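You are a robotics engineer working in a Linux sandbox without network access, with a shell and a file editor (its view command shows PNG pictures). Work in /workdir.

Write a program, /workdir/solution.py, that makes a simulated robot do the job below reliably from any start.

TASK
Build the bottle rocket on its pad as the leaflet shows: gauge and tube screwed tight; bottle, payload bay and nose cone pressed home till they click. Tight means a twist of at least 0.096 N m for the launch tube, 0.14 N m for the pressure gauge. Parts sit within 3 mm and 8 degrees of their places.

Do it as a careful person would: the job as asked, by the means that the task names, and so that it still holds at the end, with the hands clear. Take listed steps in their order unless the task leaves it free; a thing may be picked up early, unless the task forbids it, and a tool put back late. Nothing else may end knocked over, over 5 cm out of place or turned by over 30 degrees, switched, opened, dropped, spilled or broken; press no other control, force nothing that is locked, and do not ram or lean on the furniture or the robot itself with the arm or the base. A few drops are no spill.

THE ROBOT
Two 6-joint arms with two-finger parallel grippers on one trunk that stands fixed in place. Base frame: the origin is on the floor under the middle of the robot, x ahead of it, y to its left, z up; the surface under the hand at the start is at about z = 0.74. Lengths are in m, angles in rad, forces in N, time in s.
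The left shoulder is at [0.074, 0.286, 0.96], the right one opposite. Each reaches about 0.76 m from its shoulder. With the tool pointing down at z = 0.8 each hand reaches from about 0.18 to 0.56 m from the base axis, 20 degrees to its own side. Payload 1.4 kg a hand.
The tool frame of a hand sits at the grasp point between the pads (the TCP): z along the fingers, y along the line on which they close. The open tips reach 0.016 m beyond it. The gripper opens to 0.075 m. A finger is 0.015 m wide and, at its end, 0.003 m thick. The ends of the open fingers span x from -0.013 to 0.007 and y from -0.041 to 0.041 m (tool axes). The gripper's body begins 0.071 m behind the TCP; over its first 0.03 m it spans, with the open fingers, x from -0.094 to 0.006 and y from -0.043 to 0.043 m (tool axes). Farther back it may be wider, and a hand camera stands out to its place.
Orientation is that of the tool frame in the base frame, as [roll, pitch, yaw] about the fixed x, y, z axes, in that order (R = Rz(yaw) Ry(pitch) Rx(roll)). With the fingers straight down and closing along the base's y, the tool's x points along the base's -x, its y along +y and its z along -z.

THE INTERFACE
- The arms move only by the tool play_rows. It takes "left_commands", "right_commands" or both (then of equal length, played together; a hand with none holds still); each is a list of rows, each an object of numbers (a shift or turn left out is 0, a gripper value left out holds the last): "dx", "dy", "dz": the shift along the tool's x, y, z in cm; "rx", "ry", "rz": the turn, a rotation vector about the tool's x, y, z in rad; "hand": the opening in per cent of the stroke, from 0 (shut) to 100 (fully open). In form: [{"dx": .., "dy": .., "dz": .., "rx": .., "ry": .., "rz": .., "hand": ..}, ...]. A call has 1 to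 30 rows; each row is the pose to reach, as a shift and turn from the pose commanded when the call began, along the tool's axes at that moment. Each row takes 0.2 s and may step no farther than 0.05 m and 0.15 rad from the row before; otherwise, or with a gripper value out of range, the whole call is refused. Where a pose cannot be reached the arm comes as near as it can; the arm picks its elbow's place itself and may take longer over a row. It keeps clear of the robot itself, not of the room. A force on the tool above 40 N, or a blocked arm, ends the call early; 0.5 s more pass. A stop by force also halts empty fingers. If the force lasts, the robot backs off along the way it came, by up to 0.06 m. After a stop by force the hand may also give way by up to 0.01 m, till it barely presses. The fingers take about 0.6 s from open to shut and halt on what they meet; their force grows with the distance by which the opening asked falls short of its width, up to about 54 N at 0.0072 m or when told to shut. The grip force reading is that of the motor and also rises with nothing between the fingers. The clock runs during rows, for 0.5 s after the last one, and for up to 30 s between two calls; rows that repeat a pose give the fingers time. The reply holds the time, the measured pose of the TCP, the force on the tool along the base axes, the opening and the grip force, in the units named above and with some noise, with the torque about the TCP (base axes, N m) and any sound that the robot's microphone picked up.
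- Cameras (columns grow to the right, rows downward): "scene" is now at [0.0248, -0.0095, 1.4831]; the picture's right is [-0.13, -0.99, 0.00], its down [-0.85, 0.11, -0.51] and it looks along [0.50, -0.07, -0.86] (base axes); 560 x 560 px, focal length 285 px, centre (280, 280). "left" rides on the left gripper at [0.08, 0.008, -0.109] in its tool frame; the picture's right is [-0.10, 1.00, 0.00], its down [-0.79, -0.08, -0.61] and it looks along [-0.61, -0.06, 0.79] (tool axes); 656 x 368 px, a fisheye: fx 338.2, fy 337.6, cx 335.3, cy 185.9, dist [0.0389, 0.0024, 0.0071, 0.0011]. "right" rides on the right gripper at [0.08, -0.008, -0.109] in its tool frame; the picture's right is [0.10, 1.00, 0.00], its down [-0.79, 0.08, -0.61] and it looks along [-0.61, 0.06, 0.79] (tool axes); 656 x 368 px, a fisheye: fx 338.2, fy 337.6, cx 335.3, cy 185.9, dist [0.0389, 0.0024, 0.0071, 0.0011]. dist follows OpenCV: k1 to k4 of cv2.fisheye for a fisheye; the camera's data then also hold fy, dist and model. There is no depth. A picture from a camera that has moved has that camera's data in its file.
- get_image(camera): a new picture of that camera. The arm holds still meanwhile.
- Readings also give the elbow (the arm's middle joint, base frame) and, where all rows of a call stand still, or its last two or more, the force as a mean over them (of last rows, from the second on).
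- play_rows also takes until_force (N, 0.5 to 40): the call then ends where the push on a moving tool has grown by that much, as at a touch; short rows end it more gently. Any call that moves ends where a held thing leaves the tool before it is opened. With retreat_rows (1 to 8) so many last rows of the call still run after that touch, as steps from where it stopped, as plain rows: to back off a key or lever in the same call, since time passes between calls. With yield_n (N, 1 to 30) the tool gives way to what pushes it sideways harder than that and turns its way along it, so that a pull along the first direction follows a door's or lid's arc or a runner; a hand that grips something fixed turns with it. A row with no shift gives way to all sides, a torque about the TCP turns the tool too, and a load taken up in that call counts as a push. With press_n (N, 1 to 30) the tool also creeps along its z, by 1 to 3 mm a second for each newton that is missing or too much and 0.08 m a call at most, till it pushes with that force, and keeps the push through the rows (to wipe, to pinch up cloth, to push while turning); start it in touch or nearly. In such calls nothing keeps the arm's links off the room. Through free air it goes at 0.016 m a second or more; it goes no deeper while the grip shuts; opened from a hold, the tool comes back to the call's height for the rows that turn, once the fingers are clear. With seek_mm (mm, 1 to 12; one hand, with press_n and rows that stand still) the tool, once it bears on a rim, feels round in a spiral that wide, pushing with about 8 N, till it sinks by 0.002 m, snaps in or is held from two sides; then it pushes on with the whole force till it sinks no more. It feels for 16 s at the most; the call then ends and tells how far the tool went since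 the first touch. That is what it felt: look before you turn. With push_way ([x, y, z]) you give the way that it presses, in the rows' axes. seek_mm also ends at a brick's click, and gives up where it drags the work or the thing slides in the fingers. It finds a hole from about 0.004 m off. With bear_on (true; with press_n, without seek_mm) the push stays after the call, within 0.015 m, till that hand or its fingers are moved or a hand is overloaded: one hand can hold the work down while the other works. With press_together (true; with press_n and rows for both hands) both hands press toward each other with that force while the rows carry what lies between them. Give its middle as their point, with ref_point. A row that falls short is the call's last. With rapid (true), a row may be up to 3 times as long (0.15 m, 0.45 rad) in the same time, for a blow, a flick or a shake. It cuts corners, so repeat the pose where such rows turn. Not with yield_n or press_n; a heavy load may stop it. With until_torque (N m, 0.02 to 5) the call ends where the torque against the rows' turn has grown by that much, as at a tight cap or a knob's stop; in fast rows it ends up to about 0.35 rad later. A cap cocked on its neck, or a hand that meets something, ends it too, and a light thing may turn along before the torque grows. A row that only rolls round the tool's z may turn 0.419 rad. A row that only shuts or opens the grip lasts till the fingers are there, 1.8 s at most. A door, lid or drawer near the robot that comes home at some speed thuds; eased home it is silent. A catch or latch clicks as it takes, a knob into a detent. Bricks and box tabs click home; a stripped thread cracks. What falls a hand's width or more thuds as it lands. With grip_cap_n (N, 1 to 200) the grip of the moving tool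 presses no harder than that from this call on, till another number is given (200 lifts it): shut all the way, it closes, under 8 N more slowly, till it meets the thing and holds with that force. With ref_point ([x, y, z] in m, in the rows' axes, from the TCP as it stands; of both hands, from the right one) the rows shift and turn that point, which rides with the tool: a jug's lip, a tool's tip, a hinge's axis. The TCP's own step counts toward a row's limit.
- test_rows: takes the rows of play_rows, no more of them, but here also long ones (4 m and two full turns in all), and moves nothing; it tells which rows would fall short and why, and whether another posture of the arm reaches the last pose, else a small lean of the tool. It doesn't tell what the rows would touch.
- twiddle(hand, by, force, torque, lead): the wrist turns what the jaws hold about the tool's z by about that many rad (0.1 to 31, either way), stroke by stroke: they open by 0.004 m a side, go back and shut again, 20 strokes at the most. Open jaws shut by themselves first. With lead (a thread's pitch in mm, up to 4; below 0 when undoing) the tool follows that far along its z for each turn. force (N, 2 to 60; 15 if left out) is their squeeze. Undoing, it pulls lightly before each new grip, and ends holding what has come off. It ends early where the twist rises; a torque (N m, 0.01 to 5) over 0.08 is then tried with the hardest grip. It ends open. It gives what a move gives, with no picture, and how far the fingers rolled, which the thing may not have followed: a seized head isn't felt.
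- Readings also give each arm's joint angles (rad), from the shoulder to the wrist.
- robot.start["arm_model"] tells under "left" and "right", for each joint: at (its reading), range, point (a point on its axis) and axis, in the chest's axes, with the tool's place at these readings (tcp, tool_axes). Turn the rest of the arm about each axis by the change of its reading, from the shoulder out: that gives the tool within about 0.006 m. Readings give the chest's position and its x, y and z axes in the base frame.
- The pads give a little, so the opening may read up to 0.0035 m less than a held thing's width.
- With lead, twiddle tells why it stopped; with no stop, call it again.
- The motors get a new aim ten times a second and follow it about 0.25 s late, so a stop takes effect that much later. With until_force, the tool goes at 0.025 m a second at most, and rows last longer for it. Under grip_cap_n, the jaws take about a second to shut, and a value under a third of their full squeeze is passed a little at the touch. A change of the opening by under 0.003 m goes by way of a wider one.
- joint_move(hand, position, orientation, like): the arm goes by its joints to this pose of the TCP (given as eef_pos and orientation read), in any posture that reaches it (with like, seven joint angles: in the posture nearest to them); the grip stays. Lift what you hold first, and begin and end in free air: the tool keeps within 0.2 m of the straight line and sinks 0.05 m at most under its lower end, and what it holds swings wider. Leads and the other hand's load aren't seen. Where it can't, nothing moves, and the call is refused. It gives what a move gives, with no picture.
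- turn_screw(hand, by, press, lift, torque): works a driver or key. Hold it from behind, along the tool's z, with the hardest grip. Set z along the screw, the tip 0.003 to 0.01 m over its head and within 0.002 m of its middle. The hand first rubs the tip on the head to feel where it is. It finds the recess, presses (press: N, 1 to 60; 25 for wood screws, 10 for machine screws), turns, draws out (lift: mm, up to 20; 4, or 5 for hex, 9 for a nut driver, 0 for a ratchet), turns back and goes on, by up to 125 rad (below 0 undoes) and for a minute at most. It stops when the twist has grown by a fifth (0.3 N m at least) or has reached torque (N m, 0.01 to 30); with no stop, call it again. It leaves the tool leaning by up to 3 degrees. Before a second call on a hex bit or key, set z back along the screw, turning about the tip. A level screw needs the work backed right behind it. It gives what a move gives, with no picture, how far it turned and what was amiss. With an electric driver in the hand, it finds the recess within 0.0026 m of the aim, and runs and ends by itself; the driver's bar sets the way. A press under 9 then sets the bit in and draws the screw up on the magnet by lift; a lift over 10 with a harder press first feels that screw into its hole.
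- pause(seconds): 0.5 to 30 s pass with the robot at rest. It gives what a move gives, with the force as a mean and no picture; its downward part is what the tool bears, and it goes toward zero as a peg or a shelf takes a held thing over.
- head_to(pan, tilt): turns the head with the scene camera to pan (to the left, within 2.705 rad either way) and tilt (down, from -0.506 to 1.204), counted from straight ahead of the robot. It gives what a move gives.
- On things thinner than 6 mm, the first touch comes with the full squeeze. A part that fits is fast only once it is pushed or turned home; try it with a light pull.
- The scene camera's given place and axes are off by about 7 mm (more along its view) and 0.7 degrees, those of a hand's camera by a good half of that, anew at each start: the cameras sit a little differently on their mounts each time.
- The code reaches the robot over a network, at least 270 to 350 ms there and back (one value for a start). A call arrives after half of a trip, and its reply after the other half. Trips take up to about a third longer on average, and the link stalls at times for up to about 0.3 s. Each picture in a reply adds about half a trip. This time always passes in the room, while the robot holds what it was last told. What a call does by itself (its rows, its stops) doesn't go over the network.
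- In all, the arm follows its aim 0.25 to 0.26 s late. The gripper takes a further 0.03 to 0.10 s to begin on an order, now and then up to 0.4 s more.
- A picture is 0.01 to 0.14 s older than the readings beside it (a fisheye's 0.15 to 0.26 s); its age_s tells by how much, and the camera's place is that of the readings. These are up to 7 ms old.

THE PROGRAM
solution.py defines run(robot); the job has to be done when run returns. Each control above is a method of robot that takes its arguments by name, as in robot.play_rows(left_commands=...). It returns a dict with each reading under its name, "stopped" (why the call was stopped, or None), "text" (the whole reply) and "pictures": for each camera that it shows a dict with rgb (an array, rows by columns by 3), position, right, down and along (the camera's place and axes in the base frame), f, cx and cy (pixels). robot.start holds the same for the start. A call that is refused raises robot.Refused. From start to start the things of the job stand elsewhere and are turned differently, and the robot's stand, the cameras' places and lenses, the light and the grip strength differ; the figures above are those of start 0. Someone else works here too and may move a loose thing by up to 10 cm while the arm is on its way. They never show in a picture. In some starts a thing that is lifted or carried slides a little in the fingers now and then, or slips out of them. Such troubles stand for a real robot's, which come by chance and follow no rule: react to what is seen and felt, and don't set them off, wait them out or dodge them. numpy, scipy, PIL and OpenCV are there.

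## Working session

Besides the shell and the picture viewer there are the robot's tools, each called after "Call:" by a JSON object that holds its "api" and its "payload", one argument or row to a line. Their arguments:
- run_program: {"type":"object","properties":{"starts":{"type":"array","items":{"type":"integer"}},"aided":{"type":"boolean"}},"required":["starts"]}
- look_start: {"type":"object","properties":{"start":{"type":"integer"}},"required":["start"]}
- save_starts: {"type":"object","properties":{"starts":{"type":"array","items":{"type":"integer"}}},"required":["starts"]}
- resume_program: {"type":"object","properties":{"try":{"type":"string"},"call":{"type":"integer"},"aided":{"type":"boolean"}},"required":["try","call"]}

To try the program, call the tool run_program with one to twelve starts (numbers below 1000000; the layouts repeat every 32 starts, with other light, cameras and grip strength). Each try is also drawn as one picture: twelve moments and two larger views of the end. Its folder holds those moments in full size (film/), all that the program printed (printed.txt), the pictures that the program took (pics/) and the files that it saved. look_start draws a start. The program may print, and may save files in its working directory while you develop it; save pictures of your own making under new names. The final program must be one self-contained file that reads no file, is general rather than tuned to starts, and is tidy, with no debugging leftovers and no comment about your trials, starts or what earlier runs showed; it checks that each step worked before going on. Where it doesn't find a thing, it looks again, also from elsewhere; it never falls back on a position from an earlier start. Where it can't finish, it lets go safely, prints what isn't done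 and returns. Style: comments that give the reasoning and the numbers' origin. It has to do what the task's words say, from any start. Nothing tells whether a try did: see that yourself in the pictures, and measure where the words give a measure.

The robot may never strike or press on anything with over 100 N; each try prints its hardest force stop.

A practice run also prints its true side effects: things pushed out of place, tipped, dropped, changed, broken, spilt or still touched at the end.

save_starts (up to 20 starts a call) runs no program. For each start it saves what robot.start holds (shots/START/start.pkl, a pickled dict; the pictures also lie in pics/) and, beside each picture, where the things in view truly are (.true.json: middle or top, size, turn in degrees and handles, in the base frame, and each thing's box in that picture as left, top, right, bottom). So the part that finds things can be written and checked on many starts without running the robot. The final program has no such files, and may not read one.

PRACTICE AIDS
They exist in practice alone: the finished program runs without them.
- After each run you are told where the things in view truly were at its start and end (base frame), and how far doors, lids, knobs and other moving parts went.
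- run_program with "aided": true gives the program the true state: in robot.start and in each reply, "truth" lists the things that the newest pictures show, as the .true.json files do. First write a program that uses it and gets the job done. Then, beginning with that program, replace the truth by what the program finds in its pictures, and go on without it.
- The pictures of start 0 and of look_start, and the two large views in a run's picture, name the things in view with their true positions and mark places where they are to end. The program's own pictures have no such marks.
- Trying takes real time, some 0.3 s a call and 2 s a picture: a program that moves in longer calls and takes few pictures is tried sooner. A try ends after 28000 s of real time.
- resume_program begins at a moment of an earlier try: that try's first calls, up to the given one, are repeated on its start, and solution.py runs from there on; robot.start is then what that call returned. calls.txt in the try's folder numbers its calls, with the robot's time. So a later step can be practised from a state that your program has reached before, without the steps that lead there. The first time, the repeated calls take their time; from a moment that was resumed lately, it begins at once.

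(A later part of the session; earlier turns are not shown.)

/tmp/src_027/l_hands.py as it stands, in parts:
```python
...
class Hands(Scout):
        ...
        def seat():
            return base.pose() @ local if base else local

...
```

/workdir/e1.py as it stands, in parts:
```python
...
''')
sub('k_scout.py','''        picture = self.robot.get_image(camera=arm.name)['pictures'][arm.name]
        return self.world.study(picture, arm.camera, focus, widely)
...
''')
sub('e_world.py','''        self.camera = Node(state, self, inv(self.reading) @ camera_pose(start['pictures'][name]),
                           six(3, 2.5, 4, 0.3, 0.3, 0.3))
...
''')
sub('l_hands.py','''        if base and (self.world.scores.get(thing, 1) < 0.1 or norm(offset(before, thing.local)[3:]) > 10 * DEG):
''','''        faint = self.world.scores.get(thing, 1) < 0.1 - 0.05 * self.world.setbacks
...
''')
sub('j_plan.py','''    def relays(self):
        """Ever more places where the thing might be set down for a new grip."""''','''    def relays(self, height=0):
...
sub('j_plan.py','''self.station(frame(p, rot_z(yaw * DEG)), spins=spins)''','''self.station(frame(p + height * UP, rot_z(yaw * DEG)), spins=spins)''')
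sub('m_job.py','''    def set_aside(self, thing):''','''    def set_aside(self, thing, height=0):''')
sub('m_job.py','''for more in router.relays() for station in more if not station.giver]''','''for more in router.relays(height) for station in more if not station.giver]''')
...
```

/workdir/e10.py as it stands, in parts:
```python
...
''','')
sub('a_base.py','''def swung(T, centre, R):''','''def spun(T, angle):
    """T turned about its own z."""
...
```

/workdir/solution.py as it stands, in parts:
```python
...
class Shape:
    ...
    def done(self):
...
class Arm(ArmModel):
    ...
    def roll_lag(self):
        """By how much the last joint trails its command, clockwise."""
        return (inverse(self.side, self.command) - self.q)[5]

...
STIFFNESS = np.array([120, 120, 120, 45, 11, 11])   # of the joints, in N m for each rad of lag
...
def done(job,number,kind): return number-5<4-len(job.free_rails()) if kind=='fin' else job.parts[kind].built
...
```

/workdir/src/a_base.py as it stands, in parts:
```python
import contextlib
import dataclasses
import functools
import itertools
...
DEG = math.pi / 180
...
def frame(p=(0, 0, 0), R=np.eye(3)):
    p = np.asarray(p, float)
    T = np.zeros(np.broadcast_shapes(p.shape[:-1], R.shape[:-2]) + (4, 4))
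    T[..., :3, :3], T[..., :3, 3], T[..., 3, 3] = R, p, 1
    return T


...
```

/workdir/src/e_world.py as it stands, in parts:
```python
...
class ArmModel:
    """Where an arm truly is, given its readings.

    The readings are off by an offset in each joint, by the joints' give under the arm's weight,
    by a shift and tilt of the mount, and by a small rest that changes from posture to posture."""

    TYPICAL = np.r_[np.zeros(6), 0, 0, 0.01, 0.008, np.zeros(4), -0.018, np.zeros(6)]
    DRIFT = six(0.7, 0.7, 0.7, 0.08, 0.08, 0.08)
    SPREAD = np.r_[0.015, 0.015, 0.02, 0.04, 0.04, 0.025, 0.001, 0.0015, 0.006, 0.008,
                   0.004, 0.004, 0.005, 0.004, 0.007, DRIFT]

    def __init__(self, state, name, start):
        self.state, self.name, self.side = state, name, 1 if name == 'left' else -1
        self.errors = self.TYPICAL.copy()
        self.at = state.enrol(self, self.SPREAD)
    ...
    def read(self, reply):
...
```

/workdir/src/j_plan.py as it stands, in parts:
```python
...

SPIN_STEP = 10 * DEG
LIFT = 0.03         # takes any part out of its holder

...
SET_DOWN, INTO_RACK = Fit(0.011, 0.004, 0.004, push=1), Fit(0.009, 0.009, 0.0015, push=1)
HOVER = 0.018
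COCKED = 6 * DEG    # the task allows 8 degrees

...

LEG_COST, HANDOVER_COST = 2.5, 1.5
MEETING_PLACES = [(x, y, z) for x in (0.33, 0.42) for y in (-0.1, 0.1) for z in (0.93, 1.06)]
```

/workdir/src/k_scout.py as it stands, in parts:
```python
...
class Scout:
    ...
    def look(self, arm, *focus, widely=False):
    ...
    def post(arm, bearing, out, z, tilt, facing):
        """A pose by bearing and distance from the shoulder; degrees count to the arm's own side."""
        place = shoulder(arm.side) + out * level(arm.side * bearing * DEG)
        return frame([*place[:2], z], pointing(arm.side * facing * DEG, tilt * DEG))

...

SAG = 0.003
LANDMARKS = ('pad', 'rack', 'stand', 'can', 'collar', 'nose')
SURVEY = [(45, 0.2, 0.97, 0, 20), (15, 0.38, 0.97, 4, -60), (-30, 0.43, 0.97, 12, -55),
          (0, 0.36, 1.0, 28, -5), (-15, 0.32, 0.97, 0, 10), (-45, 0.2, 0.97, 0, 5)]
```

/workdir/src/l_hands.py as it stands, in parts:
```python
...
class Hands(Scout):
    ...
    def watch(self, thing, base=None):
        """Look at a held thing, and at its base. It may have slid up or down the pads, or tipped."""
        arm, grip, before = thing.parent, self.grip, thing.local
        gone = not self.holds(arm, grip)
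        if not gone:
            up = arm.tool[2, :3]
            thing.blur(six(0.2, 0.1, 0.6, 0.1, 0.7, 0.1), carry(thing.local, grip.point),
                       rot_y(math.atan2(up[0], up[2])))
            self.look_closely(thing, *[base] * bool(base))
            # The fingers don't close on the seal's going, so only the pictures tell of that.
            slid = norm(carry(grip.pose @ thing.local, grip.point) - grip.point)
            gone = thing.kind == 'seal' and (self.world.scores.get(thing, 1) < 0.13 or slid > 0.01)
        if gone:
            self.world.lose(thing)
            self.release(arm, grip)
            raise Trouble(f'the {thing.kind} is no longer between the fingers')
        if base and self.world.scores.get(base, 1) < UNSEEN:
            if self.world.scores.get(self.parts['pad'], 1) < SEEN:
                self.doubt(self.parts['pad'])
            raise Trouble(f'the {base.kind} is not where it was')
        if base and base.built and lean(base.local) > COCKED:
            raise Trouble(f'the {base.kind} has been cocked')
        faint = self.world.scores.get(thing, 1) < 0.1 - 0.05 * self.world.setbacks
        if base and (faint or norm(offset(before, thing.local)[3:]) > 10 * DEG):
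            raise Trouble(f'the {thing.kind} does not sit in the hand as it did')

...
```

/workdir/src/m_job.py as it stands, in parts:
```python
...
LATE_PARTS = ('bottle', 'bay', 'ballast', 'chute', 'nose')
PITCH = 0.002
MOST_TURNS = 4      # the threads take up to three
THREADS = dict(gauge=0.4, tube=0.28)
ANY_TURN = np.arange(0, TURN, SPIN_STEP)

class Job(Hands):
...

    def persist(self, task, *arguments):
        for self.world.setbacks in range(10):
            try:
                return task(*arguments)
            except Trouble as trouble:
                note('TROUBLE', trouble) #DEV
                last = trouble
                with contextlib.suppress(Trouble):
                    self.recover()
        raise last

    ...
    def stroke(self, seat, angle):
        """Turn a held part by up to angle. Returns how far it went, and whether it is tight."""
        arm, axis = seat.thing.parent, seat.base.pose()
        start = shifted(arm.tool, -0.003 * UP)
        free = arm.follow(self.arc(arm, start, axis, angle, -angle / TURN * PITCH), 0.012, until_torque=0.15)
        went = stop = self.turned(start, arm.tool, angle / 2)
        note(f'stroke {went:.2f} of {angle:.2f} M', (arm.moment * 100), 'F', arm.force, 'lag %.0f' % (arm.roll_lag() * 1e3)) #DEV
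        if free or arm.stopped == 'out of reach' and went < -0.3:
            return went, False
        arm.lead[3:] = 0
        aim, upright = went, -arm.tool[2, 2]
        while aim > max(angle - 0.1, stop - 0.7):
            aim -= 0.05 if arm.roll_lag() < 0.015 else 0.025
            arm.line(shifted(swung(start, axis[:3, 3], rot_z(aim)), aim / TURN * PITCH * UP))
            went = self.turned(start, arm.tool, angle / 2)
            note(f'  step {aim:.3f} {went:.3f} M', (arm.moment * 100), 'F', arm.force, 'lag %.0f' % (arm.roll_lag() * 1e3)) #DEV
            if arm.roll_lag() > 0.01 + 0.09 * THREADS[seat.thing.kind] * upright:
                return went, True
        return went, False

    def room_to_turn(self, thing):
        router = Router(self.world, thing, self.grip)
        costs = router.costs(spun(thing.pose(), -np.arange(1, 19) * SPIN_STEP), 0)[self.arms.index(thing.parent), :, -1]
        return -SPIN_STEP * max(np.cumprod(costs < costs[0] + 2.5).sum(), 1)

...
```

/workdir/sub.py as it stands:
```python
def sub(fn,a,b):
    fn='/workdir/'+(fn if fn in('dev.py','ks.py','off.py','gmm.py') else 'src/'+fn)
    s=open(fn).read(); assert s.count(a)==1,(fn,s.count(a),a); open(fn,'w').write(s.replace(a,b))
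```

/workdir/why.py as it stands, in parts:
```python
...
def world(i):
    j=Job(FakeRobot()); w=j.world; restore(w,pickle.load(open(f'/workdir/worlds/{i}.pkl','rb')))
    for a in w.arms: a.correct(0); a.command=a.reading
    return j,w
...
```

```bash
cd /workdir; cat src/b_shape.py src/h_space.py; cat build.py; head -5 src/shades.txt; wc -l src/shades.txt
```

```text
# ---------------------------------------------------------------------------
# Shapes: turned profiles and convex blocks, with their edges and a ray caster
# ---------------------------------------------------------------------------

class Shape:
    """A solid in its own frame. Lengths are given in mm and kept in m."""

    def __init__(self):
        self.paint = []     # the colour of each face
        self.cones = []     # x, y, r0, z0, r1, z1, face
        self.blocks = []    # planes, faces
        self.marks = []     # points and tangents along the sharp edges
        self.corners = []
        self.bulk = []      # what to keep clear of: middle, half sizes, radius of rounding

    def _face(self, colour):
        self.paint.append(COLOURS.index(colour))
        return len(self.paint) - 1

    def turned(self, colour, profile, at=(0, 0), soft=()):
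        """Add a profile of (r, z) or (r, z, colour from here on), turned about an upright axis.

        The corners listed in soft, and those of under 25 degrees, show no edge."""
        x, y = np.array(at) * MM
        rz = np.array([p[:2] for p in profile], float) * MM
        way = unit(np.diff(rz, axis=0))
        for i, (r, z) in enumerate(rz):
            repaint = len(profile[i]) > 2
            colour = profile[i][2] if repaint else colour
            sharp = repaint or i in (0, len(way)) or way[i - 1] @ way[i] < 0.9
            if i < len(way):
                face = self._face(colour) if sharp else face
                self.cones.append([x, y, r, z, *rz[i + 1], face])
            a = np.linspace(0, TURN, 8 * math.ceil(r / (1.3 * MM)), endpoint=False)
            c, s = np.cos(a), np.sin(a)
            ring = np.c_[x + r * c, y + r * s, z + 0 * a, -s, c, 0 * a]
            self.corners.append(ring[::max(1, len(a) // 16), :3] if r else [[x, y, z]])
            if sharp and i not in soft:
                self.marks.append(ring)
        return self

    def block(self, colour, corners, place=None, edges=True):
        """Add the convex hull of some corners."""
        corners = np.array(corners, float) * MM
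        hull = ConvexHull(corners, qhull_options='Qt C-1e-5')
        planes, members = [], []
        for plane, triangle in zip(hull.equations, hull.simplices):
            same = [i for i, p in enumerate(planes) if p[:3] @ plane[:3] > 0.9995]
            if same:
                members[same[0]] |= set(triangle)
            else:
                planes.append(plane)
                members.append(set(triangle))
        planes = np.array(planes)
        if place is not None:
            corners = carry(place, corners)
            planes = planes @ inv(place)
        self.blocks.append((planes, np.array([self._face(colour) for _ in planes])))
        self.corners.append(corners)
        pairs = {tuple(sorted(a & b)) for a, b in itertools.combinations(members, 2)}
        for pair in sorted(p for p in pairs if len(p) == 2 and edges):
            a, b = corners[list(pair)]
            n = math.ceil(norm(b - a) / MM)
            along = (np.arange(n)[:, None] + 0.5) / n
            self.marks.append(np.hstack([a + along * (b - a), np.tile(unit(b - a), (n, 1))]))
        return self

    def box(self, colour, xs, ys, zs, **more):
        return self.block(colour, list(itertools.product(xs, ys, zs)), **more)

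    def solid(self, xs, ys, zs, r=0):
        """Add an upright box, widened all round by r, to what the arms keep clear of."""
        spans = np.array([xs, ys, zs], float) * MM
        self.bulk.append([*spans.mean(1), *np.ptp(spans, axis=1) / 2, r * MM])
        return self

    def post(self, r, z0, z1):
        return self.solid((0, 0), (0, 0), (z0, z1), r)

    def done(self):
        self.paint = np.array(self.paint)
        self.cones = np.array(self.cones).reshape(-1, 7)
        self.marks = np.vstack(self.marks + [np.zeros((0, 6))])
        self.corners = np.vstack(self.corners)
        self.bulk = np.array(self.bulk).reshape(-1, 7)
        self.low, self.high = self.corners.min(0), self.corners.max(0)
        self.centre = (self.low + self.high) / 2
        self.radius = norm(self.corners - self.centre).max() * 1.03
        skin = [np.zeros((0, 3))]       # points all round the bulk
        for *middle, hx, hy, hz, r in self.bulk:
            rim = r * level(np.arange(10) * TURN / 10) if r else np.array(
                [(a * hx, b * hy, 0) for a in (-1, 0, 1) for b in (-1, 1)])
            skin += [rim + middle + z * UP for z in np.linspace(-hz, hz, 2 + int(hz / 0.015))]
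        self.skin = np.vstack(skin)
        return self

    def distance(self, points):
        """From each point to the bulk; below 0 inside it."""
        bulk = self.bulk
        out = abs(points[:, None] - bulk[:, :3]) - bulk[:, 3:6]
        side = norm(np.maximum(out[..., :2], 0)) + np.minimum(out[..., :2].max(-1), 0) - bulk[:, 6]
        top = out[..., 2]
        return (np.hypot(np.maximum(side, 0), np.maximum(top, 0))
                + np.minimum(np.maximum(side, top), 0)).min(1)

    def edges(self, eye):
        """Points and tangents, about 1 mm apart, of all that may show as an edge from eye."""
        out = [self.marks]
        for x, y, r0, z0, r1, z1, _ in self.cones:
            if abs(z1 - z0) < 1.1 * MM:
                continue
            # A cone's outline is the pair of its lines whose tangent plane holds the eye.
            reach = r0 + (r1 - r0) / (z1 - z0) * (eye[2] - z0)
            away = math.hypot(eye[0] - x, eye[1] - y)
            if abs(reach) >= away:
                continue
            n = math.ceil(math.hypot(r1 - r0, z1 - z0) / MM)
            along = (np.arange(n)[:, None] + 0.5) / n
            for sign in (-1, 1):
                way = level(heading(eye[:2] - [x, y]) + sign * math.acos(reach / away))
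                a, b = r0 * way + [x, y, z0], r1 * way + [x, y, z1]
                out.append(np.hstack([a + along * (b - a), np.tile(unit(b - a), (n, 1))]))
        return np.vstack(out)

    def cast(self, eye, rays, R):
        """Which unit rays may meet this shape, how far along they do, and on which face.

        eye is in the shape's frame, the rays are in axes in which the shape is turned by R."""
        to = self.centre - eye
        gap = to @ to - self.radius ** 2
        near = np.flatnonzero(rays @ (R @ to) > (math.sqrt(gap) if gap > 0 else -9))
        if not len(near):
            return near, np.zeros(0), near
        d = rays[near] @ R
        hits, faces = [], []
        with np.errstate(divide='ignore', invalid='ignore'):
            if len(self.cones):
                x, y, r0, z0, r1, z1, ids = self.cones.T
                dx, dy, dz = d.T[:, :, None]
                ox, oy, oz = eye[0] - x, eye[1] - y, eye[2] - z0
                flat = z1 == z0
                k = (r1 - r0) / (z1 - z0)
                reach = r0 + k * oz
                a = dx * dx + dy * dy - (k * dz) ** 2
                b = ox * dx + oy * dy - reach * k * dz
                root = np.sqrt(b * b - a * (ox * ox + oy * oy - reach * reach))
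                for sign in (-1, 1):
                    t = np.where(flat, -oz / dz, (sign * root - b) / a)
                    share = np.where(flat, (np.hypot(ox + t * dx, oy + t * dy) - r0) / (r1 - r0),
                                     (oz + t * dz) / (z1 - z0))
                    hits.append(np.where((t > 0) & (share >= 0) & (share <= 1), t, np.inf))
                    faces.append(np.broadcast_to(ids.astype(int), t.shape))
            for planes, ids in self.blocks:
                slope = d @ planes[:, :3].T
                t = -(planes[:, :3] @ eye + planes[:, 3]) / slope
                enter = np.where(slope < 0, t, -np.inf)
                first, last = enter.max(1), np.where(slope >= 0, t, np.inf).min(1)
                hits.append(np.where((first < last) & (first > 0), first, np.inf)[:, None])
                faces.append(ids[enter.argmax(1)][:, None])
        hits, faces = np.hstack(hits), np.hstack(faces)
        best = np.arange(len(near)), hits.argmin(1)
        return near, hits[best], faces[best]


# ---------------------------------------------------------------------------
# Keeping clear of things
# ---------------------------------------------------------------------------

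ROOMY = 0.035       # clearances are not told apart beyond this
STROKE = 0.075      # the gripper's full opening


def finger_balls():
    """Balls (x, y, z, radius) that fill the finger on the +y side."""
    balls = []
    for z in (13.7, 8, 1, -7, -15, -24, -34, -45, -55):
        front, back, inner, outer, thin = (np.interp(-z, -FINGER[:, 0], c) for c in FINGER.T[1:])
        for share in np.linspace(0, 1, math.ceil((front - back) / (9 - min(z, 0) / 8)) + 1):
            r = (outer + share * (thin - outer) - inner) / 2
            balls.append((front - r + share * (back - front + 2 * r), inner + r, z, r))
    return np.array(balls) * MM


FINGER_BALLS = finger_balls()
# The gripper's body, its motor, the camera and its stalk; all are 4 mm larger than life.
BODY_BALLS = np.array(
    [(x, y, -84, 22) for x in (-78, -56, -32, -10) for y in (-38, -13, 13, 38)]
    + [(-44, 0, z, 42) for z in (-125, -160)] + [(80, y, -110, 19) for y in (-7, 7)]
    + [(x, 0, -128 + x / 5, 12) for x in (5, 25, 45, 62)]) * MM


def hand_balls(gap, load=np.zeros((0, 4))):
    """The hand's balls and those of its load, for an opening or for each of a stack of openings."""
    balls = np.vstack([BODY_BALLS, load, FINGER_BALLS, FINGER_BALLS * [1, -1, 1, 1]])
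    side = np.repeat([0, 0.5, -0.5], [len(BODY_BALLS) + len(load), len(FINGER_BALLS), len(FINGER_BALLS)])
    return balls + np.multiply.outer(gap, np.outer(side, [0, 1, 0, 0]))


def link_balls(points):
    """Balls along the forearm and the wrist."""
    share = np.linspace(0, 1, 6)[:, None]
    line = points[..., 2:3, :] * (1 - share) + points[..., 3:4, :] * share
    line = np.concatenate([line, points[..., 4:5, :]], -2)
    return np.concatenate([line, np.full(line.shape[:-1] + (1,), 0.055)], -1)


def placed(T, balls):
    centres = carry(T, balls[..., :3])
    return np.concatenate([centres, np.broadcast_to(balls[..., 3:], centres.shape[:-1] + (1,))], -1)


def room_between(a, b):
    """The narrowest gap between two sets of balls."""
    return (cdist(a[:, :3], b[:, :3]) - a[:, 3:] - b[:, 3]).min()


class Space:
    """What one arm has to keep clear of."""

    def __init__(self, world, arm, ignore=(), loaded=False, other_arm=True):
        self.arm = arm
        # The loose bottle stands on its neck and falls at a touch, so it is given a wider berth.
        self.solids = [(inv(t.pose()), t.shape, 0.012 * (t.kind == 'bottle' and not t.parent))
                       for t in world.things if t.known() and not any(t.rides_on(n) for n in (*ignore, arm))]
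        self.solids.append((np.eye(4), TRUNK, 0))
        self.load = np.vstack([np.zeros((0, 4))] + [np.pad(carry(t.local, t.shape.skin), ((0, 0), (0, 1)))
                                                    for t in world.things if loaded and t.parent is arm])
        other = world.arms[world.arms[0] is arm]
        self.other = np.vstack([link_balls(other.points), placed(other.tool, BODY_BALLS[::3]),
                                [[*other.tool[:3, 3], 0.05]]]) if other_arm else np.zeros((0, 4))

    def clearance(self, q, gap, grazing=False):
        """How far the arm stays from everything, for each of a stack of joint readings.

        With grazing, the fingertips may come down to the table."""
        points, _, tool = self.arm.chain(q)
        balls = np.concatenate([link_balls(points), placed(tool, hand_balls(gap, self.load))], 1)
        centres, radii = balls[..., :3].reshape(-1, 3), balls[..., 3].ravel()
        room = centres[:, 2] - radii - TABLE
        if grazing:
            room[(radii < 0.005) & (room > -0.0015)] += 0.01
        room = np.minimum(room, ROOMY)
        for T, shape, berth in self.solids:
            middle, far = carry(inv(T), shape.centre), shape.radius + berth + ROOMY
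            near = np.flatnonzero(centres[:, 2] - radii < middle[2] + far)
            near = near[norm(centres[near] - middle) - radii[near] < far]
            if len(near):
                room[near] = np.minimum(room[near], shape.distance(carry(T, centres[near])) - radii[near] - berth)
        room = room.reshape(len(q), -1).min(1)
        # The robot's own guard against meeting itself takes the gripper's body to be 12 mm larger still.
        body = placed(tool, BODY_BALLS).reshape(-1, 4)
        room = np.minimum(room, (TRUNK.distance(body[:, :3]) - body[:, 3] - 0.012).reshape(len(q), -1).min(1))
        coarse = balls[:, ::3]
        if len(self.other):
            apart = norm(coarse[:, :, None, :3] - self.other[:, :3]) - self.other[:, 3] - 0.02
            room = np.minimum(room, (apart.min(2) - coarse[..., 3]).min(1))
        # The arm's own foot is a column 0.05 m in radius under its shoulder.
        camera = carry(tool, BODY_BALLS[18, :3]) - shoulder(self.arm.side)
        return np.minimum(room, np.where(camera[:, 2] < 0.08, norm(camera[:, :2]) - 0.07, ROOMY))

    def sweep(self, a, b):
        """Joint readings from a to b, close enough together for nothing to slip between them."""
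        return np.linspace(a, b, 2 + int(self.length(a, b) / 0.008))

    @staticmethod
    def length(a, b):
        """About how far the hand's farthest point goes; the figures are each joint's lever."""
        return norm((a - b) * [0.5, 0.5, 0.4, 0.24, 0.18, 0.12])

    def stops(self, start, goal):
        """Where a path may turn: above and behind both of its ends, and high over the table."""
        arm, poses = self.arm, []
        for q in (start, goal):
            T = arm.chain(q)[2]
            back, home = -T[:3, 2], -level(q[0])
            poses += [shifted(T, way * far) for far in (0.03, 0.07, 0.13, 0.2)
                      for way in (UP, back, unit(UP + home), unit(UP + 3 * home))]
        for bearing in np.linspace(start[0], goal[0], 3):
            poses += [frame(shoulder(arm.side) + out * level(bearing) + up * UP, pointing(bearing, tilt))
                      for out, up, tilt in ((0.3, 0, 0.1), (0.45, 0.03, 0.55), (0.33, 0.17, 0.5),
                                            (0.48, 0.17, 0.9))]
        stops = arm.solve(np.array(poses))
        return np.vstack([start, goal, stops[slack(stops) > 0.03]])

    def path(self, goal, gap):
        """The shortest way by some stops that keeps clear, as closely spaced joint readings."""
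        stops = self.stops(self.arm.q, goal)
        ends, at_ends = self.arm.chain(stops[:2])[2][:, :3, 3], self.clearance(stops[:2], gap)

        def spare(q):
            """Near its ends a path can't be asked for more room than the ends have."""
            away = norm(self.arm.chain(q)[2][:, None, :3, 3] - ends)
            asked = at_ends - 0.0015 + wanted * np.maximum(away - near, 0) / (near + 0.05)
            return self.clearance(q, gap) - np.minimum(wanted, asked.min(1))

        # The moving hand dips by a centimetre or more, so the best way leaves and arrives steeply.
        for wanted, near in (0.03, 0.005), (0.025, 0.05), (0.008, 0.05):
            cost = self.length(stops[:, None], stops) + 0.03
            bad = spare(stops) < 0
            cost[bad] = cost[:, bad] = 0
            proved = set()
            for _ in range(120):
                _, before = dijkstra(cost, indices=1, return_predecessors=True)
                if before[0] < 0:
                    break
                route = [0]
                while route[-1] != 1:
                    route.append(before[route[-1]])
                legs = list(zip(route, route[1:]))
                for i, j in legs:
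                    if (i, j) not in proved and spare(self.sweep(stops[i], stops[j])).min() < 0:
                        cost[i, j] = cost[j, i] = 0
                        break
                    proved.add((i, j))
                else:
                    self.tier = wanted #DEV
                    return np.vstack([self.sweep(stops[i], stops[j])[1:] for i, j in legs])
        raise Trouble(f'no clear way for the {self.arm.name} arm')
import sys,glob,re,os
def source(dev=True,upto='z'):
    out=''
    for f in sorted(glob.glob('/workdir/src/[a-z]_*.py')):
        if os.path.basename(f)[0]>upto: continue
        out+=open(f).read()
    out=out.replace('#SHADES\n',open('/workdir/src/shades.txt').read())
    if not dev: out=''.join(l for l in out.splitlines(True) if '#DEV' not in l)
    return out
if __name__=='__main__':
    final='final' in sys.argv
    s=source(not final)
    if not final:
        s+=open('/workdir/dev.py').read()
        for extra in sys.argv[1:]: s+=open(extra).read()
    open('/workdir/solution.py','w').write(s); compile(s,'solution.py','exec'); print(len(s.splitlines()),'lines')
SHADES = [
    ('table', 0.000, 0.000, -0.010, 0.021, 0.029, 0.140, -0.59, 0.00, 0.00),
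    ('table', 0.015, -0.020, -0.240, 0.028, 0.038, 0.140, -0.70, 0.00, 0.00),
    ('table', 0.025, -0.035, 0.480, 0.022, 0.028, 0.160, -0.60, 0.00, 0.00),
    ('green', -0.131, -0.210, -0.720, 0.075, 0.070, 0.300, 0.45, 0.65, 0.01),
28 src/shades.txt
```

```bash
cd /workdir; export OMP_NUM_THREADS=1 OPENBLAS_NUM_THREADS=1; cat > e2.py <<'E'
from sub import sub
sub('a_base.py','''import contextlib
import dataclasses
''','''"""Build the bottle rocket on its pad, in the order that the leaflet gives.

The joints are soft and their readings are off by up to some centimetres, while the parts fit within
a millimetre. So nothing is done blind:

* Every thing has a simple solid model. Each picture is held against a drawing of these models: by
  colours to find a thing, by edges to place it. One Kalman filter keeps the things' places, the
  cameras' mounts and the arms' errors in agreement with all that has been seen.
* A router picks the arm and the grip for each part. Where no one grip can take a part all the way,
  it is set down or handed over in between.
* A part is lowered in small steps while the free hand's camera watches from the side.
* Each step is checked: a grip by the fingers' opening, a thread by its twist, a snap by its click,
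  and a part's seat by a look. A step that fails raises Trouble; the hands are then freed, what is
  missing is sought anew, and the step is tried again. If it keeps failing, the program puts down
  what it holds and prints what is not done.

Lengths are in m and angles in rad, unless a comment says otherwise. Places are in the base frame.
"""

import contextlib
import dataclasses
''')
sub('m_job.py','''PITCH = 0.002
MOST_TURNS = 4      # the threads take up to three
THREADS = dict(gauge=0.4, tube=0.28)
''','''PITCH = 0.002       # of both threads
MOST_TURNS = 4      # they take up to three
# The twist, in N m, at which the turning ends: nearly three times the 0.14 and 0.096 that the task
# asks for, since the wrist's friction takes a share that can't be told apart.
THREADS = dict(gauge=0.4, tube=0.28)
''')
sub('m_job.py','''    def persist(self, task, *arguments):
''','''    def persist(self, task, *arguments):
        """Do a task, and begin it anew from wherever things are if it runs into trouble."""
''')
sub('m_job.py','''            if arm.roll_lag() > 0.01 + 0.09 * THREADS[seat.thing.kind] * upright:''','''            # The wrist's lag is a truer measure of the twist than the torque that is read.
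            if arm.roll_lag() > 0.01 + THREADS[seat.thing.kind] * upright / STIFFNESS[5]:''')
sub('m_job.py','''    def room_to_turn(self, thing):
''','''    def room_to_turn(self, thing):
        """How far clockwise the hand can turn a thing with the grip in which it has brought it."""
''')
sub('k_scout.py','''SAG = 0.003
LANDMARKS = ('pad', 'rack', 'stand', 'can', 'collar', 'nose')
SURVEY =''','''SAG = 0.003     # how far below its command the tool usually comes to rest
LANDMARKS = ('pad', 'rack', 'stand', 'can', 'collar', 'nose')      # plain to see from afar
# For each arm, the arguments of Scout.post() from which its camera takes in its half of the table.
SURVEY =''')
sub('l_hands.py','''        faint = self.world.scores''','''        # Against the wall a pale part shows faintly even if all is well, so less is asked each time.
        faint = self.world.scores''')
sub('j_plan.py','''SPIN_STEP = 10 * DEG
''','''SPIN_STEP = 10 * DEG    # grips are tried this far apart round a part
''')
sub('j_plan.py','''HOVER = 0.018
''','''HOVER = 0.018       # how far over everything a part arrives; more than the arms' errors in height
''')
sub('j_plan.py','''LEG_COST, HANDOVER_COST = 2.5, 1.5
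''','''LEG_COST, HANDOVER_COST = 2.5, 1.5      # a cost of 1 is a joint or a gap that is somewhat tight
''')
sub('e_world.py','''    TYPICAL = np.r_''','''    # In that order: six offsets, four gives (rad for each N m), three shifts, two tilts, and the rest.
    TYPICAL = np.r_''')
E
python3 e2.py; python3 build.py final; python3 -m pyflakes solution.py 2>&1 | head; awk 'length>120' solution.py | cut -c1-150; python3 build.py
```

```text
2958 lines
python3.13: No module named pyflakes
                costs = (np.maximum(0.4 - slack(q).min(0)[able], 0) / 0.2) ** 2 + (np.maximum(0.012 - room, 0) / 0.007) ** 2
3087 lines
```

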